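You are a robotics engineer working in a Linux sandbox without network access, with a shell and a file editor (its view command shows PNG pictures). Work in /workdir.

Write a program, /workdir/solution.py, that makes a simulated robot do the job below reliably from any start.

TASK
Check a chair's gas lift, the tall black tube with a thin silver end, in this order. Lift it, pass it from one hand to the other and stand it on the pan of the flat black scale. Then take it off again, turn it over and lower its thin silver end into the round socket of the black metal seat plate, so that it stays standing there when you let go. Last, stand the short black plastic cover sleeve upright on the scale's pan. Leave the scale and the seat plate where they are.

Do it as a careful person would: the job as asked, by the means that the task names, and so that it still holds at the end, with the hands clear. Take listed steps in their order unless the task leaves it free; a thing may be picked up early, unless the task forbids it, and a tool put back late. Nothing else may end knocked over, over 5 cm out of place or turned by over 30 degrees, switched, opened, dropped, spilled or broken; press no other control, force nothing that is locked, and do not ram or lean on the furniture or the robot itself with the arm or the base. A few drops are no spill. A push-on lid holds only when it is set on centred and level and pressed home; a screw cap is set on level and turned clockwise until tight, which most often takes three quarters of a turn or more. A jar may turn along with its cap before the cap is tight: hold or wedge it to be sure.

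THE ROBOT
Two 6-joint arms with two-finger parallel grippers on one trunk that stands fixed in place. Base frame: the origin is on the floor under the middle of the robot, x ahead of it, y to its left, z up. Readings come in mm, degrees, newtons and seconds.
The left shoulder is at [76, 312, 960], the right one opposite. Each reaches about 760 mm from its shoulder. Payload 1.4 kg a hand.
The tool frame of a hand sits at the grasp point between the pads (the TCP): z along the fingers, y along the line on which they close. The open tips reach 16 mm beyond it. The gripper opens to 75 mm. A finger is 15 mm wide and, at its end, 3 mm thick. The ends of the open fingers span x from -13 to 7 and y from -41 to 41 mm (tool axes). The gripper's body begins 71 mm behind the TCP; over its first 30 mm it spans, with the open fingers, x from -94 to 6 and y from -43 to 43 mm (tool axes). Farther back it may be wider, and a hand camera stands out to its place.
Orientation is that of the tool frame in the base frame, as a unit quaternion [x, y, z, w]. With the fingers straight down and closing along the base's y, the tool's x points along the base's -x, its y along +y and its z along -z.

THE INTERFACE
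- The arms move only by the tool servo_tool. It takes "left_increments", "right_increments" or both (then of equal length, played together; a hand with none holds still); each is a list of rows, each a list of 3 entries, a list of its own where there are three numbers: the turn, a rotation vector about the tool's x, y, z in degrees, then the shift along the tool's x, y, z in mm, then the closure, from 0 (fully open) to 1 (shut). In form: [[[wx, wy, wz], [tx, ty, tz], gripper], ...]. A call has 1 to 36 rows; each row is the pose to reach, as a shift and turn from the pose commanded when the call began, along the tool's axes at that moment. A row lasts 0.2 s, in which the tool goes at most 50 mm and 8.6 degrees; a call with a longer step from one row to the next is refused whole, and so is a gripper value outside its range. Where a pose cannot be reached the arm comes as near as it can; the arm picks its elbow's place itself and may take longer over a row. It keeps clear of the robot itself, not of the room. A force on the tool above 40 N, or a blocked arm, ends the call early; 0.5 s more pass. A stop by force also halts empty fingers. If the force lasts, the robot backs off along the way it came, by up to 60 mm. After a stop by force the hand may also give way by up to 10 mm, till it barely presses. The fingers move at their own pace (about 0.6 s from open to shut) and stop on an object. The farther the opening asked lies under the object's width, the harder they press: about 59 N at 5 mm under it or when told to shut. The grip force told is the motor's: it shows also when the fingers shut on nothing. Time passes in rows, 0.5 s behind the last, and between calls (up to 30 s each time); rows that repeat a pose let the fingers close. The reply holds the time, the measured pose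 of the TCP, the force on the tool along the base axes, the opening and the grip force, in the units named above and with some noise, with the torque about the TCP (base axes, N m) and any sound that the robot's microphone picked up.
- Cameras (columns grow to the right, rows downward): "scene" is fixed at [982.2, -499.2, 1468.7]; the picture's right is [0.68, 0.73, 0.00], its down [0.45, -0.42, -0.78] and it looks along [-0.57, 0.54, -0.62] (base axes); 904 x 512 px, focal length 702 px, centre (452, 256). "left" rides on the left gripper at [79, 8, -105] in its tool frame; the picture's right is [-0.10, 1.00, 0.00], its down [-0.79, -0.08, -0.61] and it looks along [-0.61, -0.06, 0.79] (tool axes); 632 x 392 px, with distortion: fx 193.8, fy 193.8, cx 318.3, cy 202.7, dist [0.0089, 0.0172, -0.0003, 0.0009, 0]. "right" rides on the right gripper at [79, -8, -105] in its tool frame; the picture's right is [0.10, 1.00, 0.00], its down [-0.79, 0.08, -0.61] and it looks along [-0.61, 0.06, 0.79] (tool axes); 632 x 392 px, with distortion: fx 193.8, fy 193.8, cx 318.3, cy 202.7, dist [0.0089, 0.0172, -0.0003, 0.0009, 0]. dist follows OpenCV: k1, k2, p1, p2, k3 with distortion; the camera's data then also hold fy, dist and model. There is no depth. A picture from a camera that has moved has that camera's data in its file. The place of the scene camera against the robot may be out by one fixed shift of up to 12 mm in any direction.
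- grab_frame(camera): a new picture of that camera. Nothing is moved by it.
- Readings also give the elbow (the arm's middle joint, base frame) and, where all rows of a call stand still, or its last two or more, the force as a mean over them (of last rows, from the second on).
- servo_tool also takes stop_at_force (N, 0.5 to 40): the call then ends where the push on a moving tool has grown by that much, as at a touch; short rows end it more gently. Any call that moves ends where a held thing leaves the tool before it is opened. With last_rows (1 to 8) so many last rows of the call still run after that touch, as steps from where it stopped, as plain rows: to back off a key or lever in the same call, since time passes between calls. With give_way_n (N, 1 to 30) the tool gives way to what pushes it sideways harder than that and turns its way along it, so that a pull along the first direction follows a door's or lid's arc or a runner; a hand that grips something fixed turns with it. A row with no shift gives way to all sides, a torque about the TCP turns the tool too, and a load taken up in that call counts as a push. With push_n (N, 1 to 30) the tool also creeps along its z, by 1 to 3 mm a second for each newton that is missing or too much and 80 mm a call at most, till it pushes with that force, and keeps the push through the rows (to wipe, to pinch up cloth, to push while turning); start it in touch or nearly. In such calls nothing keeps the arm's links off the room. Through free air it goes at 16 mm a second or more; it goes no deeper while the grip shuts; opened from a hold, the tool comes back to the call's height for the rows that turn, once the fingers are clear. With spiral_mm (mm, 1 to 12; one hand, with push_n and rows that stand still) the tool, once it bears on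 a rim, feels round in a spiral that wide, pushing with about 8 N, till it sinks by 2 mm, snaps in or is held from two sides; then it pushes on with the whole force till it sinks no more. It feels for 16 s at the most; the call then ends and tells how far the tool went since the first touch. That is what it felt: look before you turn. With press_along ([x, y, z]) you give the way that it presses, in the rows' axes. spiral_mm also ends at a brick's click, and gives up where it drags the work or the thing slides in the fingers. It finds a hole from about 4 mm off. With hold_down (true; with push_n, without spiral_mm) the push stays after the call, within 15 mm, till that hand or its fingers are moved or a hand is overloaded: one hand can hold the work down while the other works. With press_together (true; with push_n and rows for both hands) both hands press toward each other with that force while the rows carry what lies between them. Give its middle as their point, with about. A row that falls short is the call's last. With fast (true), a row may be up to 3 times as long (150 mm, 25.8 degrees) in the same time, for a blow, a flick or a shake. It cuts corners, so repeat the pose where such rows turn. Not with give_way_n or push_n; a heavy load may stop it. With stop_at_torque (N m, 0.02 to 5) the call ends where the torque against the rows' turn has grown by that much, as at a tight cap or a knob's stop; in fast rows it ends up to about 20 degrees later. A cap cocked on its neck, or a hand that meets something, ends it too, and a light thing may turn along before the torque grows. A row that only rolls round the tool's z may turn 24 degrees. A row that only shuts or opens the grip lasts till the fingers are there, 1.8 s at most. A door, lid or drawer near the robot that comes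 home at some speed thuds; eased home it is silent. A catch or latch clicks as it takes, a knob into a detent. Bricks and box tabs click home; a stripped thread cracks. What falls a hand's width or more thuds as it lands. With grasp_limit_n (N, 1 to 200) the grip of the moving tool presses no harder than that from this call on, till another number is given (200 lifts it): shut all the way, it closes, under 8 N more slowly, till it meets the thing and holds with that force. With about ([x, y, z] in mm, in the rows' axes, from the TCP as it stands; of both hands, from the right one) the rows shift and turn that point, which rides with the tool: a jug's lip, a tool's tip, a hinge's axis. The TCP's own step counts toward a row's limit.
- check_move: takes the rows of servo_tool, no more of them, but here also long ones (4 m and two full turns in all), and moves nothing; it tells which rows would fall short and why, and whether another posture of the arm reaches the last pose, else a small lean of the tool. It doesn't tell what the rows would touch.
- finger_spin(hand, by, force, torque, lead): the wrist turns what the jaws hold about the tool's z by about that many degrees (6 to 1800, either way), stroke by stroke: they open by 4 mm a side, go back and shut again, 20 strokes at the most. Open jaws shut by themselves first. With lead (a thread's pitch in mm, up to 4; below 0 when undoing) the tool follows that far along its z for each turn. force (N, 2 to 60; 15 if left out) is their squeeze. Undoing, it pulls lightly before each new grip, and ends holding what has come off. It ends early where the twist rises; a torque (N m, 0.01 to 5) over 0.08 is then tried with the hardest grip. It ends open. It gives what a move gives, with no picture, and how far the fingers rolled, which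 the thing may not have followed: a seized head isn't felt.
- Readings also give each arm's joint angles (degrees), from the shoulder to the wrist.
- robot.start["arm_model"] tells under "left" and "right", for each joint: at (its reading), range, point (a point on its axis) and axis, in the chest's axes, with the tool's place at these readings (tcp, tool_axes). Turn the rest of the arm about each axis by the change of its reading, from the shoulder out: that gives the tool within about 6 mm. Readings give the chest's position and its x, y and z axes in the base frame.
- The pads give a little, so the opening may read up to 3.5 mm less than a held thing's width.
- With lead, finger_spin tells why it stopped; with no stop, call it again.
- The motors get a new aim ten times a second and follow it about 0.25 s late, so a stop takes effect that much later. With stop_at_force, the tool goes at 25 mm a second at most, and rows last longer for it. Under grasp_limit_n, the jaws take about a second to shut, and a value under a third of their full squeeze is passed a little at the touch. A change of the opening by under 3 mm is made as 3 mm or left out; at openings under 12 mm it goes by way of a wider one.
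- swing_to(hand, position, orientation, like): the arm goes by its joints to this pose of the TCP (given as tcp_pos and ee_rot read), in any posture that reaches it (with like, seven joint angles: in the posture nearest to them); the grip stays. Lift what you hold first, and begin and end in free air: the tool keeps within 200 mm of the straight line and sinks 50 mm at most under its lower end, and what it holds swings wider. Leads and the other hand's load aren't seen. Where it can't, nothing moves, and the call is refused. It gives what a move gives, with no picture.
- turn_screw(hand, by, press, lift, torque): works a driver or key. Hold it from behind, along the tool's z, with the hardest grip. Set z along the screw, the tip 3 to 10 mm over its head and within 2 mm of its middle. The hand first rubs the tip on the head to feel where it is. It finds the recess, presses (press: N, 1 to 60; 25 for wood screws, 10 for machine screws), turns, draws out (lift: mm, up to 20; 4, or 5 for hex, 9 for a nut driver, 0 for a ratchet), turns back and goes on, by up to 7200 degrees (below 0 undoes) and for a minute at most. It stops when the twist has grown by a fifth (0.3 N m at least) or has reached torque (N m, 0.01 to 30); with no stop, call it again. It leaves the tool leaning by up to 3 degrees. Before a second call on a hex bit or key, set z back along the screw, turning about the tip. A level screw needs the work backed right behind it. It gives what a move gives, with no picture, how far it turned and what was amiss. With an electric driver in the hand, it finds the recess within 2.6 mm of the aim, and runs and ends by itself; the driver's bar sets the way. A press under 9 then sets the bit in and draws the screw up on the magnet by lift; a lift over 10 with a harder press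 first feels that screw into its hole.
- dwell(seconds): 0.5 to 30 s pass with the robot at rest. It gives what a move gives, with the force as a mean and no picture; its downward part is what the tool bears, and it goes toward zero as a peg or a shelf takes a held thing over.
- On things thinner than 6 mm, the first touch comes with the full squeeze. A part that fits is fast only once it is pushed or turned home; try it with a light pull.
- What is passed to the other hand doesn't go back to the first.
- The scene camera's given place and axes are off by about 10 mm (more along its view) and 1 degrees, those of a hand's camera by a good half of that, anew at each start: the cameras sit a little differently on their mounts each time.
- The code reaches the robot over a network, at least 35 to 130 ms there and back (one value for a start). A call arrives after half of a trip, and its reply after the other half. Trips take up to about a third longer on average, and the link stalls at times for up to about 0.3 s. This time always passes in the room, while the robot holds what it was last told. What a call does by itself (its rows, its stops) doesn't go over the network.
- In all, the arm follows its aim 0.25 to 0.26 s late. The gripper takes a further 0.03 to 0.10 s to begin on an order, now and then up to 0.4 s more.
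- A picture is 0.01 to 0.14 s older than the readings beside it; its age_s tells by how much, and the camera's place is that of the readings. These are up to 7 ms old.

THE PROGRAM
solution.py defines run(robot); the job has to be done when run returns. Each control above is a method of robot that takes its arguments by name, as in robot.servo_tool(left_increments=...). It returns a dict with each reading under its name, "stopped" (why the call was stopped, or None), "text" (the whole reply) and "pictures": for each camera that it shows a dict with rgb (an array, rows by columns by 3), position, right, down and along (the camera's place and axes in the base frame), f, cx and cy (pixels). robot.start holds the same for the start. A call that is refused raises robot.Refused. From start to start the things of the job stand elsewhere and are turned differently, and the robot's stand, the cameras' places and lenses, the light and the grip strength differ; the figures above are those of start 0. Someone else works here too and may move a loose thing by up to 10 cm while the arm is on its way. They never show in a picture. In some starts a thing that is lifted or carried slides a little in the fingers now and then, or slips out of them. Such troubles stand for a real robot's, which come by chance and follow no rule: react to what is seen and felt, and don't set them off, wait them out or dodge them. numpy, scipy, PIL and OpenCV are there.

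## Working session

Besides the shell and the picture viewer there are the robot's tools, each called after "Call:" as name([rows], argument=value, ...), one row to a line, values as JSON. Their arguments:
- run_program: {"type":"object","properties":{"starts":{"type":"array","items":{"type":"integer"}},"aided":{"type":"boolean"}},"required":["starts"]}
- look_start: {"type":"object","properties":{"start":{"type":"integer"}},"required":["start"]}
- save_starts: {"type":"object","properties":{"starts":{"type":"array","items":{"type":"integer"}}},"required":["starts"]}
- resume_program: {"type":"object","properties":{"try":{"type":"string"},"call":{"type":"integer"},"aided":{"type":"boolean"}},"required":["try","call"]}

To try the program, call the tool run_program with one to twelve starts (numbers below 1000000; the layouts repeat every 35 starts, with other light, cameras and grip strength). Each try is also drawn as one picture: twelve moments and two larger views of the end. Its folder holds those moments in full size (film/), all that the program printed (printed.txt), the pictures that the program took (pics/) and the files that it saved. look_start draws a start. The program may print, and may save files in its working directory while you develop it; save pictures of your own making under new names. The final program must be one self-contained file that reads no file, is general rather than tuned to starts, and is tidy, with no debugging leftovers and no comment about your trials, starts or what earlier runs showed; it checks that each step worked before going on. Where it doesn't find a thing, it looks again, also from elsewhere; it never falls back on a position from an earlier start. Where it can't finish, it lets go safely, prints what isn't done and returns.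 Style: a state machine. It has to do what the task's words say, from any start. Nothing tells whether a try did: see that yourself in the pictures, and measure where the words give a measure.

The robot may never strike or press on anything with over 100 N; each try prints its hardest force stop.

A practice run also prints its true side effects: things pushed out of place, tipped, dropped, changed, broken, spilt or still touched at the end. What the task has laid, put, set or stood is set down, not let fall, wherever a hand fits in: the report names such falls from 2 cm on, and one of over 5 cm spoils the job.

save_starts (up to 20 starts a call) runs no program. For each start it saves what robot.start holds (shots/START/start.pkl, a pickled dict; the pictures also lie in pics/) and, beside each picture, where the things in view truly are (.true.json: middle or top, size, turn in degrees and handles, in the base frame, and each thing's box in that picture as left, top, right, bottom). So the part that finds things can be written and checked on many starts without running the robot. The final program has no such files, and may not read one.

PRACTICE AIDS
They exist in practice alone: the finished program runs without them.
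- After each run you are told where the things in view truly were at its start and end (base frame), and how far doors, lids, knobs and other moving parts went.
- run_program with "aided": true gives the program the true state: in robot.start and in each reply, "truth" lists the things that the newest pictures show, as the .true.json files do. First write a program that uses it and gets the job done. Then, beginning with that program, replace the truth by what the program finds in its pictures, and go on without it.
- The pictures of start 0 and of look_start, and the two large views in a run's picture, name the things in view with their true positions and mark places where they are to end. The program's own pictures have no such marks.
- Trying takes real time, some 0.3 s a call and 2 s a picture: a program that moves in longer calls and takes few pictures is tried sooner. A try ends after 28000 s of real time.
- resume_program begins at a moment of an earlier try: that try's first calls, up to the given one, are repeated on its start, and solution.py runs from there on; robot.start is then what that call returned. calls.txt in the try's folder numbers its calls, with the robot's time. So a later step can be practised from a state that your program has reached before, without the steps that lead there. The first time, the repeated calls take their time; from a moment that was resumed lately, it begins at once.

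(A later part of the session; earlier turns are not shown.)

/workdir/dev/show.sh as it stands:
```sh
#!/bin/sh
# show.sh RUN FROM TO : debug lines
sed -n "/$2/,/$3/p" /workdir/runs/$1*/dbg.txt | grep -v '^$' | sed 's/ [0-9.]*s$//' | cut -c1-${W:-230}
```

Call:
run_program(starts=[0,9,11,23,2,29], aided=true)

```text
start 0: the program ran to its end; ended at 782 s after 388 calls; force stops 0; side effects: none; picture: runs/017_start0/film.png
truly, at the start (base frame, mm): gas lift middle [431.0, 230.0, 860.0], turned -27.0 degrees; parts scale pan top [472.0, 40.0, 733.0], turned -90.0 degrees; gas lift socket top [401.0, -255.0, 746.0], turned -82.0 degrees; gas lift cover middle [800.0, 103.0, 746.0], turned 116.0 degrees; parts scale tare button middle [368.0, -15.0, 734.0], slid to -0.0 (shut 0.0, open 2.0); parts scale middle [454.0, 40.0, 724.0], turned -90.0 degrees; seat plate middle [446.0, -248.0, 746.0], turned -82.0 degrees; tilt tension knob middle [497.0, -241.0, 764.0], turned to 0.0 degrees (shut 0.0, open 720.0)
truly, at the end (base frame, mm): gas lift middle [401.0, -254.0, 889.0], turned 120.0 degrees; parts scale pan top [472.0, 40.0, 733.0], turned -90.0 degrees; gas lift socket top [401.0, -254.0, 746.0], turned -82.0 degrees; gas lift cover middle [819.0, 89.0, 746.0], turned 118.0 degrees; height lever middle [426.0, -434.0, 746.0], turned to -0.0 degrees (shut 0.0, open 6.0)
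truly, parts that move: parts scale tare button slides from 0 (shut) to 2 (open) mm: -0 at the start, -0 to -0 on the way, -0 at the end; tilt tension knob turns from 0 (shut) to 720 (open) degrees: 0 at the start, 0 to 0 on the way, 0 at the end; height lever turns from 0 (shut) to 6 (open) degrees: -0 at the start, -0 to -0 on the way, -0 at the end; inner sleeve of the cover slides from 0 (shut) to 46 (open) mm: -0 at the start, -0 to -0 on the way, -0 at the end; middle sleeve of the cover slides from 0 (shut) to 46 (open) mm: -0 at the start, -0 to -0 on the way, -0 at the end; driver bit turns from 0 (shut) to 360 (open) degrees: -0 at the start, -0 to -0 on the way, -0 at the end; driver trigger slides from 0 (shut) to 7 (open) mm: -0 at the start, -0 to -0 on the way, -0 at the end; pack release turns from 0 (shut) to 12 (open) degrees: -0 at the start, -0 to -0 on the way, -0 at the end
in take_cover: no hand reaches the cover sleeve
Trouble in take_cover: no hand reaches the cover sleeve
Trouble in take_cover: no hand reaches the cover sleeve
Trouble in take_cover: no hand reaches the cover sleeve
Trouble in take_cover: no hand reaches the cover sleeve
Trouble in take_cover: no hand reaches the cover sleeve
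Trouble in take_cover: no hand reaches the cover sleeve
Trouble in take_cover: no hand reaches the cover sleeve
Trouble in take_cover: no hand reaches the cover sleeve
Trouble in take_cover: no hand reaches the cover sleeve
Not done: standing the cover sleeve on the scale

start 9: the program ran to its end; ended at 556 s after 298 calls; force stops 0; side effects: none; picture: runs/017_start9/film.png
truly, at the start (base frame, mm): gas lift middle [522.0, 141.0, 860.0], turned 66.0 degrees; parts scale pan top [542.0, -10.0, 733.0], turned -90.0 degrees; gas lift socket top [435.0, -271.0, 746.0], turned -112.0 degrees; gas lift cover middle [759.0, -15.0, 746.0], turned 162.0 degrees; parts scale tare button middle [438.0, -65.0, 734.0], slid to -0.0 (shut 0.0, open 2.0); seat plate middle [477.0, -288.0, 746.0], turned -112.0 degrees; tilt tension knob middle [525.0, -308.0, 764.0], turned to 0.0 degrees (shut 0.0, open 720.0); parts scale middle [524.0, -10.0, 724.0], turned -90.0 degrees; height lever middle [367.0, -439.0, 746.0], turned to -0.0 degrees (shut 0.0, open 6.0)
truly, at the end (base frame, mm): gas lift middle [435.0, -271.0, 890.0], turned -17.0 degrees; parts scale pan top [542.0, -10.0, 733.0], turned -90.0 degrees; gas lift socket top [435.0, -271.0, 746.0], turned -112.0 degrees; gas lift cover middle [547.0, -14.0, 764.0], turned 156.0 degrees; height lever middle [367.0, -439.0, 746.0], turned to -0.0 degrees (shut 0.0, open 6.0)
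truly, parts that move: parts scale tare button slides from 0 (shut) to 2 (open) mm: -0 at the start, -0 to -0 on the way, -0 at the end; tilt tension knob turns from 0 (shut) to 720 (open) degrees: 0 at the start, 0 to 0 on the way, 0 at the end; height lever turns from 0 (shut) to 6 (open) degrees: -0 at the start, -0 to -0 on the way, -0 at the end; inner sleeve of the cover slides from 0 (shut) to 46 (open) mm: -0 at the start, -0 to -0 on the way, -0 at the end; middle sleeve of the cover slides from 0 (shut) to 46 (open) mm: -0 at the start, -0 to -0 on the way, -0 at the end; driver bit turns from 0 (shut) to 360 (open) degrees: -0 at the start, -0 to -0 on the way, -0 at the end; top drawer slides from 0 (shut) to 380 (open) mm: 0 at the start, 0 to 0 on the way, 0 at the end; pack release turns from 0 (shut) to 12 (open) degrees: -0 at the start, -0 to -0 on the way, -0 at the end
Trouble in take_lift: stopped in row 6 (right hand): the held thing left the tool; the commanded pose is now t
OK

start 11: the program ran to its end; ended at 515 s after 268 calls; force stops 0; side effects: none; picture: runs/017_start11/film.png
truly, at the start (base frame, mm): gas lift middle [411.0, 218.0, 860.0], turned -108.0 degrees; parts scale pan top [493.0, 40.0, 733.0], turned -90.0 degrees; gas lift socket top [415.0, -256.0, 746.0], turned -16.0 degrees; gas lift cover middle [730.0, -67.0, 746.0], turned 85.0 degrees; tilt tension knob middle [443.0, -163.0, 764.0], turned to 0.0 degrees (shut 0.0, open 720.0); seat plate middle [428.0, -213.0, 746.0], turned -16.0 degrees; parts scale tare button middle [389.0, -15.0, 734.0], slid to -0.0 (shut 0.0, open 2.0); parts scale middle [475.0, 40.0, 724.0], turned -90.0 degrees; height lever middle [589.0, -307.0,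 746.0], turned to -0.0 degrees (shut 0.0, open 6.0)
truly, at the end (base frame, mm): gas lift middle [415.0, -256.0, 890.0], turned 80.0 degrees; gas lift socket top [415.0, -256.0, 746.0], turned -16.0 degrees; gas lift cover middle [498.0, 44.0, 764.0], turned 112.0 degrees
truly, parts that move: tilt tension knob turns from 0 (shut) to 720 (open) degrees: 0 at the start, 0 to 0 on the way, 0 at the end; parts scale tare button slides from 0 (shut) to 2 (open) mm: -0 at the start, -0 to -0 on the way, -0 at the end; height lever turns from 0 (shut) to 6 (open) degrees: -0 at the start, -0 to -0 on the way, -0 at the end; inner sleeve of the cover slides from 0 (shut) to 46 (open) mm: -0 at the start, -0 to -0 on the way, -0 at the end; middle sleeve of the cover slides from 0 (shut) to 46 (open) mm: -0 at the start, -0 to -0 on the way, -0 at the end; top drawer slides from 0 (shut) to 380 (open) mm: 0 at the start, 0 to 0 on the way, 0 at the end; pack release turns from 0 (shut) to 12 (open) degrees: -0 at the start, -0 to -0 on the way, -0 at the end; driver bit turns from 0 (shut) to 360 (open) degrees: -0 at the start, -0 to -0 on the way, -0 at the end
Trouble in take_lift: stopped in row 7 (right hand): the held thing left the tool; the commanded pose is now t
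Trouble in take_cover: stopped in row 8 (right hand): the held thing left the tool; the commanded pose is now 
Trouble in recover: the cover sleeve has left the fingers
OK

start 23: the program ran to its end; ended at 387 s after 183 calls; force stops 0; side effects: none; picture: runs/017_start23/film.png
truly, at the start (base frame, mm): gas lift middle [484.0, 108.0, 860.0], turned 88.0 degrees; parts scale pan top [508.0, -31.0, 733.0], turned -90.0 degrees; gas lift socket top [596.0, -268.0, 746.0], turned 148.0 degrees; gas lift cover middle [758.0, -1.0, 746.0], turned -70.0 degrees; height lever middle [442.0, -172.0, 746.0], turned to -0.0 degrees (shut 0.0, open 6.0); parts scale tare button middle [404.0, -86.0, 734.0], slid to -0.0 (shut 0.0, open 2.0); parts scale middle [490.0, -31.0, 724.0], turned -90.0 degrees; tilt tension knob middle [544.0, -350.0, 764.0], turned to 0.0 degrees (shut 0.0, open 720.0); seat plate middle [572.0, -306.0, 746.0], turned 148.0 degrees
truly, at the end (base frame, mm): gas lift middle [596.0, -268.0, 889.0], turned -25.0 degrees; gas lift socket top [596.0, -268.0, 746.0], turned 148.0 degrees; gas lift cover middle [514.0, -26.0, 764.0], turned -74.0 degrees
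truly, parts that move: height lever turns from 0 (shut) to 6 (open) degrees: -0 at the start, -0 to -0 on the way, -0 at the end; parts scale tare button slides from 0 (shut) to 2 (open) mm: -0 at the start, -0 to -0 on the way, -0 at the end; tilt tension knob turns from 0 (shut) to 720 (open) degrees: 0 at the start, 0 to 0 on the way, 0 at the end; inner sleeve of the cover slides from 0 (shut) to 46 (open) mm: -0 at the start, -0 to -0 on the way, -0 at the end; middle sleeve of the cover slides from 0 (shut) to 46 (open) mm: -0 at the start, -0 to -0 on the way, -0 at the end; top drawer slides from 0 (shut) to 380 (open) mm: 0 at the start, 0 to 0 on the way, 0 at the end; pack release turns from 0 (shut) to 12 (open) degrees: -0 at the start, -0 to -0 on the way, -0 at the end; driver bit turns from 0 (shut) to 360 (open) degrees: -0 at the start, -0 to -0 on the way, -0 at the end
OK

start 2: the program ran to its end; ended at 685 s after 325 calls; force stops 0; side effects: none; picture: runs/017_start2/film.png
truly, at the start (base frame, mm): gas lift middle [355.0, 187.0, 860.0], turned -117.0 degrees; parts scale pan top [458.0, 11.0, 733.0], turned -90.0 degrees; gas lift socket top [478.0, -268.0, 746.0], turned 102.0 degrees; gas lift cover middle [759.0, -28.0, 746.0], turned 87.0 degrees; parts scale tare button middle [354.0, -44.0, 734.0], slid to -0.0 (shut 0.0, open 2.0); height lever middle [439.0, -91.0, 746.0], turned to -0.0 degrees (shut 0.0, open 6.0); tilt tension knob middle [383.0, -289.0, 764.0], turned to 0.0 degrees (shut 0.0, open 720.0); parts scale middle [440.0, 11.0, 724.0], turned -90.0 degrees; seat plate middle [434.0, -278.0, 746.0], turned 102.0 degrees
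truly, at the end (base frame, mm): gas lift middle [478.0, -268.0, 891.0], turned -165.0 degrees; gas lift socket top [478.0, -268.0, 746.0], turned 102.0 degrees; gas lift cover middle [470.0, 15.0, 764.0], turned 105.0 degrees; tilt tension knob middle [383.0, -289.0, 764.0], turned to 0.0 degrees (shut 0.0, open 720.0)
truly, parts that move: parts scale tare button slides from 0 (shut) to 2 (open) mm: -0 at the start, -0 to -0 on the way, -0 at the end; height lever turns from 0 (shut) to 6 (open) degrees: -0 at the start, -0 to -0 on the way, -0 at the end; tilt tension knob turns from 0 (shut) to 720 (open) degrees: 0 at the start, 0 to 0 on the way, 0 at the end; inner sleeve of the cover slides from 0 (shut) to 46 (open) mm: -0 at the start, -0 to -0 on the way, -0 at the end; middle sleeve of the cover slides from 0 (shut) to 46 (open) mm: -0 at the start, -0 to -0 on the way, -0 at the end; driver bit turns from 0 (shut) to 360 (open) degrees: -0 at the start, -0 to -0 on the way, -0 at the end; pack release turns from 0 (shut) to 12 (open) degrees: -0 at the start, -0 to -0 on the way, -0 at the end; direction slide slides from 0 (shut) to 12 (open) mm: 0 at the start, 0 to 0 on the way, 0 at the end
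Trouble in insert: stopped in row 5 (right hand): the held thing left the tool; the commanded pose is now the 
Trouble in take_lift: stopped in row 8 (right hand): the held thing left the tool; the commanded pose is now t
OK

start 29: the program ran to its end; ended at 395 s after 194 calls; force stops 0; side effects: none; picture: runs/017_start29/film.png
truly, at the start (base frame, mm): gas lift middle [458.0, 134.0, 860.0], turned 161.0 degrees; parts scale pan top [458.0, -27.0, 733.0], turned -90.0 degrees; gas lift socket top [427.0, -251.0, 746.0], turned -154.0 degrees; gas lift cover middle [658.0, -124.0, 746.0], turned 174.0 degrees; parts scale tare button middle [354.0, -82.0, 734.0], slid to -0.0 (shut 0.0, open 2.0); height lever middle [265.0, -331.0, 746.0], turned to -0.0 degrees (shut 0.0, open 6.0); seat plate middle [447.0, -291.0, 746.0], turned -154.0 degrees; parts scale middle [440.0, -27.0, 724.0], turned -90.0 degrees; tilt tension knob middle [470.0, -338.0, 764.0], turned to 0.0 degrees (shut 0.0, open 720.0); inner sleeve of the cover middle [658.0, -124.0, 762.0], slid to -0.0 (shut 0.0, open 46.0); middle sleeve of the cover middle [658.0, -124.0, 754.0], slid to -0.0 (shut 0.0, open 46.0)
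truly, at the end (base frame, mm): gas lift middle [427.0, -251.0, 889.0], turned -56.0 degrees; parts scale pan top [458.0, -27.0, 733.0], turned -90.0 degrees; gas lift socket top [427.0, -251.0, 746.0], turned -154.0 degrees; gas lift cover middle [466.0, -22.0, 764.0], turned -146.0 degrees; height lever middle [265.0, -331.0, 746.0], turned to -0.0 degrees (shut 0.0, open 6.0); tilt tension knob middle [470.0, -338.0, 764.0], turned to 0.0 degrees (shut 0.0, open 720.0)
truly, parts that move: parts scale tare button slides from 0 (shut) to 2 (open) mm: -0 at the start, -0 to -0 on the way, -0 at the end; height lever turns from 0 (shut) to 6 (open) degrees: -0 at the start, -0 to -0 on the way, -0 at the end; tilt tension knob turns from 0 (shut) to 720 (open) degrees: 0 at the start, 0 to 0 on the way, 0 at the end; inner sleeve of the cover slides from 0 (shut) to 46 (open) mm: -0 at the start, -0 to -0 on the way, -0 at the end; middle sleeve of the cover slides from 0 (shut) to 46 (open) mm: -0 at the start, -0 to -0 on the way, -0 at the end; top drawer slides from 0 (shut) to 380 (open) mm: 0 at the start, 0 to 0 on the way, 0 at the end; driver bit turns from 0 (shut) to 360 (open) degrees: -0 at the start, -0 to -0 on the way, -0 at the end; pack release turns from 0 (shut) to 12 (open) degrees: -0 at the start, -0 to -0 on the way, -0 at the end
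OK
```

```bash
cd /workdir; for r in runs/017*; do echo $r; grep -E '^(STATE|Trouble)' $r/dbg.txt | awk '/^STATE/{printf "%s@%s ",$2,$3} /^Trouble/{printf "! "}' | cut -c1-420; echo; done; W=150 sh dev/show.sh 017_start0 'STATE take_cover' 'no hand' | sed 's/ | .*//' | head -50
```

```text
runs/017_start0
survey@0 chart@5 take_lift@11 pass_over@29 weigh@53 take_lift@69 lay_down@83 take_lift@99 ! recover@112 search@118 take_lift@164 insert@181 take_cover@290 ! recover@309 ! recover@315 take_cover@319 ! recover@336 ! recover@342 take_cover@347 ! recover@347 take_cover@351 ! recover@351 take_cover@355 ! recover@355 take_cover@359 ! recover@359 take_cover@363 ! recover@363 take_cover@367 ! recover@367 take_cover@371 ! rec

runs/017_start11
survey@0 chart@7 take_lift@13 pass_over@31 weigh@55 take_lift@71 lay_down@85 take_lift@101 ! recover@118 search@124 take_lift@135 insert@161 take_cover@193 ! recover@213 ! recover@216 search@222 take_cover@228 stand_cover@248 inspect@263 

runs/017_start2
survey@0 chart@5 take_lift@11 pass_over@29 weigh@52 take_lift@68 lay_down@81 take_lift@97 insert@112 ! recover@114 search@121 take_lift@167 ! recover@183 search@189 take_lift@235 insert@257 take_cover@286 stand_cover@305 inspect@320 

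runs/017_start23
survey@0 chart@7 take_lift@13 pass_over@31 weigh@54 take_lift@70 lay_down@84 take_lift@99 insert@114 take_cover@139 stand_cover@163 inspect@178 

runs/017_start29
survey@0 chart@5 take_lift@11 pass_over@29 weigh@53 take_lift@69 lay_down@83 take_lift@99 insert@115 take_cover@153 stand_cover@174 inspect@189 

runs/017_start9
survey@0 search@5 chart@11 take_lift@17 pass_over@35 weigh@57 take_lift@73 lay_down@86 take_lift@102 ! recover@115 search@121 take_lift@127 insert@144 take_cover@259 stand_cover@278 inspect@293 

STATE take_cover 290 t 579.7
  hold left -57.7 [-29.0 0.0 65.5] dip 15
  hold right -inf None
  292 go r 2 [-42, -15, 0, 85, 0, 0] [1.5 -0.2 -4.5][1.0 0.9 0.3]
  293 go l 2 [-15, 61, -15, -30, 0, 3] [1.8 1.7 2.1][0.3 0.0 -0.3]
  L295 sl se:89/- sc:86/- co:96/85 ga:43/-
  296 go l 1 [-15, 68, -16, -35, 0, 3] [0.8 -2.5 1.3][-0.0 -0.2 -0.4]
  L298 sl se:89/- sc:86/- co:94/84 ga:43/-
  299 line l [1.9 0.9 1.9][-0.3 -0.4 0.1]
  L301 sl se:89/- sc:86/- co:95/74 ga:42/-
  302 line l [0.3 1.1 -0.1][-0.1 -0.1 0.2]
  303 line l [8.1 -2.8 29.9][-0.8 -3.8 0.1]
  L305 sl se:89/- sc:85/- co:99/85 ga:43/-
  306 line l [-0.2 0.5 25.5][-0.5 -2.5 0.1]
  307 line l [-5.7 2.6 0.3][0.0 -0.1 0.1]
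  308 line l [-8.0 -0.9 -2.5][-0.0 0.5 -0.5]
  309 grip l 1.0 0.0
Trouble in take_cover: the left fingers didn't close on the cover sleeve
STATE recover 309 t 632.9
  311 grip l 0.0 74.6
  312 line l [-7.2 2.4 -0.8][0.0 0.1 0.1]
  find cover sleeve 0.77 [805.6 95.8 715.0][0.0 0.0 1.0]
  L315 slr se:89/-/92 sc:85/-/- co:95/67/- ga:48/-/89
Trouble in recover: the cover sleeve has been moved
STATE recover 315 t 641.0
  L319 slr se:89/-/93 sc:85/-/- co:95/67/- ga:48/-/90
STATE take_cover 319 t 644.3
  hold left -50.1 [-26.0 0.0 65.5] dip 15
  hold right -inf None
  320 go l 1 [-15, 68, -17, -33, 1, 3] [-7.3 1.5 0.4][-0.0 -0.0 0.2]
  L322 sl se:89/- sc:85/- co:96/63 ga:47/-
  323 line l [-7.4 1.6 0.1][0.0 0.1 0.0]
  324 line l [-6.7 1.2 0.8][0.1 -0.1 0.1]
  L326 sl se:89/- sc:85/- co:96/49 ga:47/-
  L328 sl se:90/- sc:85/- co:96/77 ga:46/-
  329 line l [-7.0 1.2 -0.2][-0.1 0.2 -0.1]
  330 line l [-0.4 0.5 -4.8][-0.0 -0.2 0.1]
  L332 sl se:90/- sc:86/- co:97/82 ga:45/-
  333 line l [-4.3 -1.0 -11.0][0.4 1.6 -0.4]
  334 line l [2.2 1.5 8.6][-0.2 -0.3 0.3]
  335 line l [0.7 -2.4 2.2][-0.4 -0.7 -0.1]
  336 grip l 1.0 0.0
Trouble in take_cover: the left fingers didn't close on the cover sleeve
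STATE recover 336 t 685.6
  338 grip l 0.0 75.0
  339 line l [-8.6 1.6 7.4][-0.1 -0.7 0.1]
  find cover sleeve 0.77 [821.0 89.4 715.0][0.0 0.0 1.0]
  L342 slr se:89/-/93 sc:86/-/- co:95/78/- ga:49/-/90
Trouble in recover: the cover sleeve has been moved
STATE recover 342 t 694.0
```

```bash
cd /workdir && for s in 0 9 11 2; do echo "== $s"; awk '/STATE lay_down/{f=1} f' runs/017_start$s/dbg.txt | awk '/STATE take_lift/{f=1} f&&/STATE search/{exit} f' | sed 's/ [0-9.]*s$//' | tail -9 | cut -c1-150; done; grep -E 'find|STATE search' runs/017_start0/dbg.txt | sed -n '5,40p' | cut -c1-70 | paste - - | head -20
```

```text
== 0
  L106 sr se:94/88 sc:85/- ga:-/69 co:98/- | [458.4 -571.5 739.8] t90.0 err [-0.6 0.5 -0.2] 90
  107 line r [-0.0 -0.7 -1.0][-0.2 -0.0 -0.2]
  L109 sr se:92/87 sc:85/- ga:-/66 co:97/- | [458.7 -571.9 739.8] t90.0 err [-0.3 0.1 -0.2] 90
  110 grip r 1.0 49.3
Trouble in take_lift: stopped in row 9 (right hand): the held thing left the tool; the commanded pose is now the measured one
STATE recover 112 t 214.5
  114 grip r 0.0 75.0
  115 line r [-0.5 -2.8 -0.3][-0.1 0.3 -0.0]
  L118 slr se:90/-/92 sc:85/-/97 co:97/99/-
== 9
  L109 sr se:94/59 ga:86/58 co:98/- sc:99/- | [462.6 -565.7 739.8] t90.0 err [-0.4 0.3 -0.2] 90
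  110 line r [-0.4 -0.2 1.5][-0.0 -0.2 0.2]
  L112 sr se:95/60 ga:85/71 co:98/- sc:95/- | [462.4 -566.0 739.8] t90.0 err [-0.6 -0.0 -0.2] 90
  113 grip r 1.0 49.2
Trouble in take_lift: stopped in row 6 (right hand): the held thing left the tool; the commanded pose is now the measured one
STATE recover 115 t 216.1
  117 grip r 0.0 74.9
  118 line r [-0.6 0.1 0.5][-0.0 0.1 0.3]
  L121 slr se:94/-/76 co:94/99/- sc:-/93/-
== 11
  L112 sr se:94/- sc:96/- ga:71/77 co:99/- | [506.8 -475.9 739.8] t90.0 err [-1.2 0.1 -0.2] 90
  113 line r [0.0 0.7 0.2][0.0 0.2 -0.4]
  L115 sr se:94/- sc:96/- ga:76/83 co:99/- | [506.8 -476.0 739.8] t90.0 err [-1.2 0.0 -0.2] 90
  116 grip r 1.0 49.8
Trouble in take_lift: stopped in row 7 (right hand): the held thing left the tool; the commanded pose is now the measured one
STATE recover 118 t 217.0
  120 grip r 0.0 75.0
  121 line r [1.0 1.4 -0.1][0.2 0.0 -0.2]
  L124 slr se:94/-/92 sc:96/-/- co:99/-/-
== 2
  L112 sr se:91/94 sc:96/- ga:87/82 co:99/- | [447.4 -563.9 781.8] t90.4 err [0.4 -0.9 -1.2] 90 s111 dip-19 dep-5
STATE insert 112 t 204.8
  113 go l 1 [-53, 26, -18, 42, 27, -27] [1.7 -1.5 -1.6][-0.0 -0.1 -0.1]
Trouble in insert: stopped in row 5 (right hand): the held thing left the tool; the commanded pose is now the measured one
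STATE recover 114 t 215.1
  116 line l [-0.2 2.3 0.4][-0.0 0.0 -0.3]
  117 grip r 0.0 75.0
  118 line r [1.1 1.5 0.8][-0.2 -0.3 -0.1]
  L121 slr se:93/99/94 sc:97/-/- co:99/97/-
STATE search 118 t 222.9	  find gas lift 0.58 [321.7 -124.9 715.0][0.0 0.0 1.0]
  find gas lift 0.47 [983.6 233.8 739.8][-0.9 0.4 0.0]	  find gas lift 0.37 [239.0 629.7 715.0][0.0 0.0 1.0]
  find gas lift 0.56 [292.0 338.9 739.8][0.0 1.0 0.0]	  find gas lift 0.54 [889.0 -698.3 715.0][0.0 0.0 1.0]
  find gas lift 0.43 [374.4 -169.6 728.4][0.0 1.0 0.1]	  find gas lift 0.58 [321.7 -125.1 715.0][0.0 0.0 1.0]
  find gas lift 0.45 [983.6 232.8 739.8][-0.9 0.4 0.0]	  find gas lift 0.31 [808.6 -645.7 715.0][0.0 0.0 1.0]
  find gas lift 0.55 [542.7 -452.8 739.8][-0.6 -0.8 0.0]	  find gas lift 0.32 [907.2 -718.3 715.0][0.0 0.0 1.0]
  find gas lift 0.39 [1065.0 -784.3 739.8][-0.9 0.4 0.0]	  find gas lift 0.59 [321.7 -125.2 715.0][0.0 0.0 1.0]
  find gas lift 0.47 [990.9 231.4 739.8][-0.9 0.4 0.0]	  find gas lift 0.38 [239.7 629.3 715.0][0.0 0.0 1.0]
  find gas lift 0.49 [291.9 354.6 739.8][-0.0 1.0 0.0]	  find gas lift 0.38 [318.0 203.5 715.0][0.0 0.0 1.0]
  find gas lift 0.61 [536.8 -447.3 739.8][-0.6 -0.8 0.0]	  find gas lift 0.59 [321.6 -125.2 715.0][0.0 0.0 1.0]
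  find gas lift 0.45 [995.8 230.0 739.8][-0.9 0.4 0.0]	  find gas lift 0.19 [317.7 619.4 715.0][0.0 0.0 1.0]
  find gas lift 0.37 [789.0 625.3 739.8][-0.2 -1.0 0.0]	  find gas lift 0.29 [257.3 -647.3 715.0][0.0 0.0 1.0]
  find gas lift 0.39 [354.1 -329.5 748.1][1.0 0.1 -0.1]	  find gas lift 0.58 [321.8 -125.2 715.0][0.0 0.0 1.0]
  find gas lift 0.45 [983.7 233.8 739.8][-0.9 0.4 0.0]	  find gas lift 0.32 [239.2 631.5 715.0][0.0 0.0 1.0]
  find gas lift 0.53 [291.4 351.7 739.8][-0.0 1.0 0.0]	  find gas lift 0.37 [909.8 -725.7 715.0][0.0 0.0 1.0]
  find gas lift 0.38 [539.8 -449.8 739.8][-0.6 -0.8 0.0]	  find gas lift 0.58 [321.8 -125.3 715.0][0.0 0.0 1.0]
  find gas lift 0.47 [999.1 228.2 739.8][-0.9 0.4 0.0]	  find gas lift 0.32 [919.0 -773.3 715.0][0.0 0.0 1.0]
  find gas lift 0.52 [551.1 -158.8 733.1][-1.0 -0.0 0.1]	  find gas lift 0.36 [914.1 -721.8 715.0][0.0 0.0 1.0]
```

```bash
cd /workdir && wc -l src/*.py && ls runs | tail -12 && cat src/d_arm.py
```

```text
  172 src/a_geom.py
  194 src/b_shapes.py
  312 src/c_vision.py
  262 src/d_arm.py
  287 src/e_world.py
  183 src/f_plan.py
  199 src/g_hands.py
  349 src/h_job.py
 1958 total
012_start15
012_start27
013_start0
014_start0
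015_start27
016_start15
017_start0
017_start11
017_start2
017_start23
017_start29
017_start9


# ---------------------------------------------------------------- the arms

class Trouble(Exception):
    """A step did not go as it should."""


MISHAPS = (Trouble, ArithmeticError, LookupError, ValueError)


def camera_pose(picture):
    axes = np.column_stack([picture["right"], picture["down"], picture["along"]])
    return pose(Rotation.from_matrix(axes).as_matrix(), picture["position"])


def between(a, b, step=2.5):
    return np.linspace(a, b, int(np.abs(b - a).max() / step) + 2)


def eased(poses, mm, degrees):
    """Indices into a dense list of poses that make rows with a gentle start and a creeping stop."""
    steps = np.array([gap_between(a, b) for a, b in zip(poses, poses[1:])]) / [mm, degrees]
    way, marks = np.r_[0, np.cumsum(np.linalg.norm(steps, axis=1) + 1e-6)], [0.0]
    while marks[-1] < way[-1]:
        marks.append(marks[-1] + np.clip(min(len(marks) / 3, 0.3 * (way[-1] - marks[-1])), 0.07, 1))
    return np.interp(marks[1:], way, np.arange(len(way)))


def play(commands, **options):
    """Send equally long lists of commanded postures, one for each arm that is to move, and come to rest."""
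    arms = list(commands)
    commands = {arm: np.clip(np.r_[c, [c[-1]] * 2], arm.kin.low + 0.3, arm.kin.high - 0.3) for arm, c in commands.items()}
    for first in range(0, len(commands[arms[0]]), 36):
        chunks = {arm: commands[arm][first:first + 36] for arm in arms}
        rows = {arm.name + "_increments": arm.rows(chunks[arm]) for arm in arms}
        try:
            reply = arms[0].robot.servo_tool(**rows, **options)
        except arms[0].robot.Refused as refusal:
            raise Trouble(f"a move was refused: {refusal}")
        for arm in arms:
            arm.aim = chunks[arm][-1]
        for arm in (arms[0], arms[0].other):
            arm.read(reply)
        if reply["stopped"]:
            for arm in arms:
                arm.aim = arm.q
                arm.sore_spots.append(arm.q)
            raise Trouble(reply["stopped"])


class Arm:
    """One arm: what it reads, what it was told, and where its hand truly is.

    The true hand is the read posture plus an error in each joint, a shift of the whole and a
    small turn of the tool; these twelve errors are learnt from the pictures. They tend to cancel
    where the hand points down in front of the shoulder. The joints are springs with friction, so
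    a command has to lead its posture; each joint's law for that is learnt from the moves."""

    HAND_DOWN = np.array([0, 10, -5, 85, 0, 0.0])
    FIRST_DOUBT = np.array([0.7, 0.7, 0.9, 3.0, 1.8, 2.0, 3.0, 3.0, 3.0, 0.4, 0.4, 0.4])
    PLAY = np.array([0.2, 0.25, 0.25, 0.6, 0.6, 0.6, 0.9, 0.9, 0.9, 0.15, 0.15, 0.15])
    STIFFNESS = np.array([80.0, 80, 80, 10, 10, 10])
    FRICTION = np.array([[0.17, 0.02, 0.18, 0.2, 0.17, 0.2], [0.06, 0.068, 0.065, 0.035, 0.035, 0.05]])
    OWN_WEIGHT, OWN_BALANCE = np.array([0, 33, 15, 8, 8, 0.0]), (-44, 0, -110)
    FOLDING = np.array([0, -0.49, 1, -0.51, 0, 0])
    RUN_UP = np.array([0.35, 0.3, 0.5, 0.6, 0.6, 0.6])
    TREMOR = np.array([0.5, -1.2, 0.9, -1.0, 1.0, 1.0])

    def __init__(self, robot, name):
        self.robot, self.name, self.other = robot, name, None
        self.kin = Kinematics(robot.start["arm_model"][name], np.array(robot.start["chest position"]))
        root = np.diag(self.FIRST_DOUBT)
        root[6:9, :6] = -self.twists(self.HAND_DOWN)[:3] * self.FIRST_DOUBT[:6]
        self.error, self.doubt = np.zeros(12), root @ root.T
        self.law = np.c_[np.ones(6), self.FRICTION.T, np.zeros(6)]
        self.law_doubt = np.tile(np.diag([0.05, 0.07, 0.012, 0.2]) ** 2, (6, 1, 1))
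        self.closure, self.load, self.bearing, self.sample_view = 0.0, None, 0.0, None
        self.hand, self.aim, self.sore_spots = Node(np.eye(4)), self.HAND_DOWN, []
        self.read(robot.start)
        self.aim, self.seen_at = self.q, self.q
        self.nominal_mount = inverse(self.hand.world()) @ camera_pose(robot.start["pictures"][name])
        self.mount = Node(self.nominal_mount, spread(4.5, 4.5, 5.5, 0.35, 0.35, 0.35), self.hand)

    def read(self, reply):
        self.gap = reply[self.name + "_finger_gap"]
        q = self.kin.posture(reply[self.name + "_joint angles"])
        J = self.twists(q)[:3]
        self.q = q + J.T @ np.linalg.solve(J @ J.T + 4 * np.eye(3), reply[self.name + "_tcp_pos"] - self.kin.forward(q)[:3, 3])
        if max(self.kin.bend(self.q), self.kin.bend(self.aim)) < 7:
            self.q = self.q + self.FOLDING * (self.aim - self.q)[2]
        self.place_hand()

    # -- where the hand truly is

    def twists(self, q, point=(0, 0, 0)):
        """The shift of a point of the tool, and the tool's turn, for one degree of each joint."""
        shoulder, elbow, pitch, centre, link, T = self.kin.chain(q)
        axes = np.stack([0 * elbow + UP] + [link[..., 1]] * 3 + [link[..., 2], T[..., :3, 2]], -2)
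        pivots = np.stack([0 * elbow + self.kin.foot, shoulder, elbow, pitch, centre, centre], -2)
        at = T[..., :3, 3] + T[..., :3, :3] @ np.asarray(point, float)
        return np.swapaxes(np.concatenate([np.radians(np.cross(axes, at[..., None, :] - pivots)), axes], -1), -1, -2)

    def pose_at(self, q):
        """Where the hand truly is at read postures."""
        return pose(None, self.error[6:9]) @ self.kin.forward(q + self.error[:6]) @ pose(rot(self.error[9:]))

    def posture_for(self, T):
        """The read postures that truly put the hand at T, and by how much they are out of reach."""
        q, short = self.kin.solve(pose(None, -self.error[6:9]) @ T @ pose(rot(-self.error[9:])))
        return q - self.error[:6], short

    def place_hand(self):
        T = self.pose_at(self.q)
        self.doubt_root = np.linalg.cholesky(self.doubt)
        ways = np.c_[self.twists(self.q + self.error[:6]), np.eye(6, 3), np.r_[np.zeros((3, 3)), T[:3, :3]]]
        self.hand.reset(T, ways @ self.doubt_root)

    def loosen(self, share):
        self.doubt = self.doubt + np.diag((share * self.PLAY) ** 2)
        self.place_hand()

    def before_looking(self):
        moved = np.abs(self.q - self.seen_at).max()
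        self.loosen(min(0.05 + 0.25 * min(moved, 1) + moved / 40, 1.3))
        self.seen_at = self.q

    def after_looking(self):
        """Take over what was found out about the hand."""
        T = self.hand.world()
        self.error = self.error + self.doubt_root @ self.hand.z
        self.doubt = self.doubt_root @ self.hand.covariance @ self.doubt_root.T + 1e-6 * np.eye(12)
        bare = self.kin.forward(self.q + self.error[:6])
        self.error[6:] = np.r_[T[:3, 3] - bare[:3, 3], rotvec(bare[:3, :3].T @ T[:3, :3])]
        self.place_hand()

    # -- bulk

    LINKS, FINGERS, CAMERA, LOAD = slice(4), slice(6, 10), 15, slice(16, None)

    def hand_capsules(self, gap=None):
        """The fingers, the gripper's body, the camera's stalk and the camera, in the tool frame."""
        y = (self.gap if gap is None else gap) / 2
        eye = self.nominal_mount[:3, 3] + [5, 0, -7]
        fingers = [[1, s * (y + 2), 10, 1, s * (y + 10), -52, 6] for s in (-1, 1)]
        fingers += [[-6, s * (y + 2), 9, -52, s * (y + 10), -58, 7] for s in (-1, 1)]
        wide = max(y + 8, 30)
        return np.array(fingers + [[x, -wide, -88, x, wide, -88, 18] for x in (-10, -44, -78)]
                        + [[-44, 0, -115, -44, 0, -160, 33], [-20, 0, -150, *eye, 7], [*eye, *eye, 12]])

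    def capsules(self, q, gap=None, load=None):
        """Capsules round the arm at read postures: its links, the wrist, the hand, then a load (shape, grip)."""
        shoulder, elbow, pitch, centre, link, _ = self.kin.chain(q + self.error[:6])
        pitch, centre = pitch + self.error[6:9], centre + self.error[6:9]
        crank = elbow + 33 * unit(np.cross(pitch - elbow, link[..., 1])) + 0.16 * (pitch - elbow)
        links = [(shoulder - 70 * UP, shoulder, 45), (shoulder, elbow, 45),
                 (crank - 26 * link[..., 1], crank + 26 * link[..., 1], 50), (crank, pitch, 46),
                 (pitch, centre, 36), (centre, centre + 45 * link[..., 2], 33)]
        links = np.stack([np.concatenate([a, b, np.full(a.shape[:-1] + (1,), r)], -1) for a, b, r in links], -2)
        parts = self.hand_capsules(gap)
        if load is not None:
            parts = np.r_[parts, moved_capsules(load[1], load[0].capsules)]
        T = self.pose_at(q)
        ends = [np.einsum("...ij,kj->...ki", T[..., :3, :3], parts[:, k:k + 3]) + T[..., None, :3, 3] for k in (0, 3)]
        return np.concatenate([links, np.concatenate(ends + [0 * ends[0][..., :1] + parts[:, 6:]], -1)], -2)

    def carried(self):
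        return None if self.load is None else (self.load.shape, self.load.local())

    def holds(self):
        return self.closure > 0 and self.gap > 12

    # -- moving

    def wind_up(self, q, point, weight):
        """The degrees by which each joint's spring is wound up to bear a weight at a point of the tool."""
        rise = self.twists(q + self.error[:6], point)[..., 2, :]
        return np.degrees(np.degrees(rise) / 1000 * weight / self.STIFFNESS)

    def sag(self, q, load):
        """The degrees by which each joint's command has to lead to bear a load (shape, grip)."""
        return 0 * q if load is None else self.wind_up(q, apply(load[1], load[0].BALANCE * UP), load[0].WEIGHT)

    def terms(self, q, way):
        """The terms of the joints' laws: sag, plain friction, friction that grows with torque, an offset."""
        sag = self.sag(q, self.carried()) * self.bearing
        torque = np.abs(sag + self.wind_up(q, self.OWN_BALANCE, self.OWN_WEIGHT))
        return np.stack([sag, 0 * sag + way, torque * way, 0 * sag + 1], -1)

    def command(self, q, way=0.0):
        """The commands that hold postures, with the borne share of the load, when reached going one way."""
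        return q + (self.terms(q, way) * self.law).sum(-1)

    def learn(self, way, noise, moved):
        """Bring the joints' laws into line with where a move through free air came to rest."""
        miss = self.aim - self.command(self.q, way)
        if np.abs(miss).max() < 2.0 and self.kin.bend(self.q) > 28:
            self.law_doubt = self.law_doubt + np.diag([0, 0.3, 0, 1]) ** 2 * (0.08 + min(moved / 80, 0.25)) ** 2
            h = self.terms(self.q, way)
            spread_h = np.einsum("jab,jb->ja", self.law_doubt, h)
            gain = spread_h / ((h * spread_h).sum(1) + noise ** 2)[:, None]
            self.law = self.law + gain * miss[:, None]
            self.law[:, 1:3] = np.maximum(self.law[:, 1:3], [0.02, 0.01])
            self.law_doubt = self.law_doubt - gain[:, :, None] * spread_h[:, None, :]

    def rows(self, commands):
        """Rows for commanded postures; a straight arm is sent a little beyond its reach, which steadies it."""
        q = np.r_[[self.aim], commands]
        shoulder, _, pitch, _, _, T = self.kin.chain(q)
        T[:, :3, 3] += unit(pitch - shoulder) * np.clip(8 - 0.6 * self.kin.bend(q), 0, 5)[:, None]
        return [[rotvec(step[:3, :3]).tolist(), step[:3, 3].tolist(), self.closure] for step in inverse(T[0]) @ T[1:]]

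    def follow(self, path, mm=28.0, degrees=5.5, free=True):
        """Go through read postures; free says that nothing is touched on the way."""
        corners = np.r_[[self.q], path]
        dense = np.concatenate([[self.q]] + [between(a, b, 1.0)[1:] for a, b in zip(corners, corners[1:])])
        resting, anchor = self.command(self.q), self.q
        ways = [np.clip((self.aim - resting) / (self.command(self.q, 1.0) - resting), -1, 1)]
        for q in dense[1:]:
            moves = np.abs(q - anchor) > 0.04
            ways.append(np.where(moves, np.sign(q - anchor), ways[-1]))
            anchor = np.where(moves, q, anchor)
        commands = np.r_[[self.aim], self.command(dense[1:], np.array(ways[1:]))]
        at = eased(self.kin.forward(commands), mm, degrees)
        play({self: np.column_stack([np.interp(at, np.arange(len(dense)), column) for column in commands.T])})
        if free:
            moved = np.abs(self.q - dense[0])
            self.learn(ways[-1], np.where(moved > 0.1, 0.03 + mm / 250, 0.2), moved.max())

    def line(self, T, mm=16.0, free=True):
        """Bring the hand straight to a pose."""
        here = self.hand.world()
        path = self.posture_for(np.array([blend(here, T, s) for s in np.linspace(0, 1, 13)[1:]]))[0]
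        if np.abs(np.diff(np.r_[[self.q], path], axis=0)).max() > 28 or self.kin.slack(path).min() < -3:
            raise Trouble(f"the {self.name} arm can't go straight on")
        self.follow(path, mm, mm / 5, free)

    def run_up(self, start, end):
        """Come to a posture from beyond another, with every joint going one way: that repeats best."""
        self.follow([start - self.RUN_UP * np.where(end - start > -0.15, 1, -1), end], 7.0, 1.4)

    def go_on(self, start, end, count=20):
        """Carry the last move on, slowly, by the step between two postures."""
        play({self: np.linspace(self.aim, self.aim + self.command(end) - self.command(start), count + 1)[1:]})

    def tremble(self, count=10):
        """A dying tremor, which frees what sticks."""
        s = np.arange(count + 1)[:, None]
        play({self: self.aim + self.TREMOR * (-1) ** s * (1 - s / count)})

    def shift_load(self, bearing, T=None, count=7):
        """Commands that take up or give off the load's weight, with the hand where it is or at T."""
        self.bearing = bearing
        self.loosen(1.0)
        return np.linspace(self.aim, self.command(self.q if T is None else self.posture_for(T)[0]), count + 1)[1:]

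    def wait(self, rows, **options):
        play({self: np.array([self.aim] * rows)}, **options)

    def grip(self, closure, **options):
        self.closure = closure
        self.wait(4, **options)
```

```bash
cd /workdir && cat src/g_hands.py
```

```text
# ---------------------------------------------------------------- taking and putting

SPINS, LEANS = np.arange(-180, 180, 3.0), np.array([0, -6, 6, -12, 12.0])
STANDOFF, HOVER = 70.0, 45.0


def spins_for(T):
    """The turns about a thing's own axis from which a hand may come."""
    if upright(T):
        return SPINS
    down = T[:3, :3].T @ -UP
    return np.degrees(np.arctan2(down[1], down[0])) + np.r_[LEANS, -20, 20, -28, 28]


def levelled(shape, T):
    """The nearest pose in which a thing truly stands or lies, and the point that it is turned about."""
    if upright(T):
        return turned(T, align(T[:3, 2], UP * np.sign(T[2, 2])), T[:3, 3]), T[:3, 3]
    middle = apply(T, shape.BALANCE * UP)
    return turned(T, align(T[:3, 2], T[:3, 2] * [1, 1, 0]), middle), middle


class Hands:
    """The skills that the job is made of."""

    PARKED = np.array([42, -15, 0, 85, 0, 0.0])

    def __init__(self, robot):
        self.robot = robot
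        self.left, self.right = Arm(robot, "left"), Arm(robot, "right")
        self.left.other, self.right.other = self.right, self.left
        self.arms = (self.left, self.right)
        self.world = World(robot, {arm.name: arm for arm in self.arms})

    def mirrored(self, arm, q):
        """A posture of the left arm, for either."""
        return np.array(q, float) * ([1] * 6 if arm is self.left else [-1, 1, 1, 1, -1, -1])

    def go(self, arm, q):
        """Move to a posture by a clear way, more gently with a load."""
        if np.abs(q - arm.q).max() > 1.5:
            arm.follow(find_way(self.world, arm, q), *((32.0, 6.0) if arm.load is None else (24.0, 4.5)))

    def park(self, arm):
        self.go(arm, self.mirrored(arm, self.PARKED))

    def draw_back(self, arm):
        """Take a hand, with what it holds, straight away from what it is close to."""
        here = arm.hand.world()
        moves = [raised(here, HOVER), raised(backed(here, HOVER / 2), HOVER / 2)]
        for T in [backed(here, STANDOFF), backed(here, HOVER)] * (arm.load is None) + moves:
            room = clearance(self.world, arm, np.array([arm.q, arm.posture_for(T)[0]]))
            if ease(arm, T, arm.carried()) > -3 and room[1] > min(room[0] - 3, 5):
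                return arm.line(T)

    # -- looking

    def look(self, *arms):
        """Look with the scene camera and those of some arms; things that have gone astray are trouble."""
        for arm in self.arms:
            if arm.load is not None and not arm.holds():
                raise Trouble(f"the {arm.load.shape.name} has left the fingers")
        moved = self.world.look(*(arm.name for arm in arms))
        if moved:
            raise Trouble(f"the {moved[0].name} has been moved")

    def sight(self, body, arm, *watchers):
        """Look, and look again with an open mind, until an arm's camera bears out where a thing is."""
        for doubt, share in ((0, 0.58), (2.5, 0.52), (4, 0.45)):
            if doubt:
                arm.loosen(doubt)
                if body.parent is not None:
                    body.commit(slide_of(body.local(), 4 * doubt))
            self.look(arm, *watchers)
            blind = self.world.shown(body, self.world.views[arm.name]) is None
            if self.world.confirms(body, None if blind or body.parent is not None else arm.name, share):
                return
        if body.parent is None:
            self.world.forget(body)
        raise Trouble(f"the {body.shape.name} isn't seen where it should be")

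    def watch(self, arm, points, other_q):
        """Bring an arm's camera to where it sees points, out of the way of a posture of the other arm."""
        q = lookout(self.world, arm, points, other_q)
        if q is not None:
            self.go(arm, q)

    # -- taking

    def hold_for(self, arm, body, grips):
        """The best way for an arm to take a thing with one of some (grip, cost): score, grip, spin."""
        best, spins = (-np.inf, None, None), spins_for(body.world())
        for grip, cost in sorted(grips, key=lambda g: g[1]):
            if -cost > best[0]:
                T = spun(body.world(), spins) @ inverse(grip)
                stages = [(T, None), (backed(T, STANDOFF), None), (raised(T, HOVER), (body.shape, grip))]
                score = rate(self.world, arm, stages, cost + strain(arm, T), gap=75, skip=body,
                             other_q=self.mirrored(arm.other, self.PARKED))
                best = max(best, (score.max(), grip, spins[score.argmax()]), key=lambda hold: hold[0])
        return best

    def close_on(self, arm, body, grip, spin):
        """Come up to a thing in steps, correcting by sight, and close the fingers on it."""
        def wish():
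            return spun(body.world(), spin) @ inverse(grip)

        def goal(back):
            return arm.pose_at(arm.posture_for(backed(wish(), back))[0])

        def astray(back, share=1.0):
            off = share * apply(inverse(goal(back)), arm.hand.world()[:3, 3])
            return abs(off[1]) > np.clip((75 - width) / 6, 1.3, 3.5) or np.linalg.norm(off) > (8 if back else 3)

        width = 2 * (Lift.ROD if inverse(grip)[2, 3] > Lift.TUBE else body.shape.RADIUS)
        watchers = [arm.other] * (body.parent is not None)
        above = raised(goal(STANDOFF), HOVER)
        if not watchers and gap_between(arm.hand.world(), above)[0] > 100 and ease(arm, above) > 2:
            if clearance(self.world, arm, arm.posture_for(above)[0]) > 25:
                self.go(arm, arm.posture_for(above)[0])
                self.look(arm)
        self.go(arm, arm.posture_for(goal(STANDOFF))[0])
        for back in (STANDOFF, 32.0, 0.0):
            if back < STANDOFF:
                arm.line(goal(back), free=back > 0)
            self.sight(body, arm, *watchers)
            if ease(arm, wish()) < -1:
                raise Trouble(f"the {body.shape.name} needs another grip")
            for _ in range(3):
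                if astray(back) and not astray(back, 0.1):
                    arm.line(goal(back), 8.0, free=back > 0)
            if astray(back, 0.25):
                arm.sore_spots.append(arm.q)
                raise Trouble(f"the {arm.name} hand is held up")
        arm.grip(1.0, grasp_limit_n=body.shape.SQUEEZE)
        if not width - 9 < arm.gap < width + 5:
            raise Trouble(f"the {arm.name} fingers didn't close on the {body.shape.name}")
        grip = inverse(arm.hand.world()) @ body.world()
        grip = turned(grip, align(grip[:3, 2], grip[:3, 2] * [1, 0, 1]), apply(grip, inverse(grip)[2, 3] * UP))
        grip[1, 3] = 0
        body.parent, arm.load = arm.hand, body
        body.reset(grip, slide_of(grip, 2.0))

    def take(self, arm, body, grip, spin):
        self.park(arm.other)
        self.close_on(arm, body, grip, spin)
        play({arm: arm.shift_load(1.0)})
        arm.line(raised(arm.hand.world(), HOVER))
        self.sight(body, arm)

    # -- putting

    def place_for(self, arm, places, cost):
        """The best of some places for what an arm holds."""
        T, load = places @ inverse(arm.load.local()), arm.carried()
        stages = [(T, load), (raised(T, HOVER), load), (backed(T, STANDOFF), None)]
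        score = rate(self.world, arm, stages, cost + strain(arm, T), gap=75)
        if not np.isfinite(score).any():
            raise Trouble(f"the {arm.name} arm has no place for the {arm.load.shape.name}")
        return places[score.argmax()]

    def put(self, arm, place):
        """Set what an arm holds down at a place, let go and draw back; gives the thing at rest."""
        body = arm.load
        self.go(arm, arm.posture_for(raised(place @ inverse(body.local()), HOVER))[0])
        self.sight(body, arm)
        arm.line(raised(place @ inverse(body.local()), 14))
        self.look(arm)
        self.touch_down(arm, place)
        height = levelled(body.shape, place)[1][2]
        arm.hand.measured(levelled(body.shape, body.world())[1], height, 1.5)
        arm.after_looking()
        self.look(arm)
        T, point = levelled(body.shape, body.world())
        if gap_between(T, body.world())[1] > 3:
            arm.line(T @ inverse(body.local()), 6.0, free=False)
        return self.let_go(arm, raised(T, height - point[2]), 5)

    def touch_down(self, arm, place, depths=(9, 18, 28, 40)):
        """Lower a load onto a place until something bears it, and leave its weight to that."""
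        body = arm.load
        for depth in depths:
            T = raised(place @ inverse(body.local()), -depth)
            arm.line(T, 7.0, free=False)
            if arm.hand.world()[2, 3] > T[2, 3] + 5:
                reached = shifted(place, levelled(body.shape, body.world())[1] - levelled(body.shape, place)[1])
                return play({arm: arm.shift_load(0.0, raised(reached @ inverse(body.local()), -1.5))})
        raise Trouble(f"nothing bears the {body.shape.name}")

    def let_go(self, arm, T, mm):
        """Open the fingers on a thing that rests within some mm of T, draw back and see that it stays."""
        shape, arm.load = arm.load.shape, None
        body = self.world.rest(shape, T, mm)
        arm.grip(0.0)
        arm.loosen(0.8)
        arm.line(backed(arm.hand.world(), STANDOFF))
        self.sight(body, arm)
        return body
```

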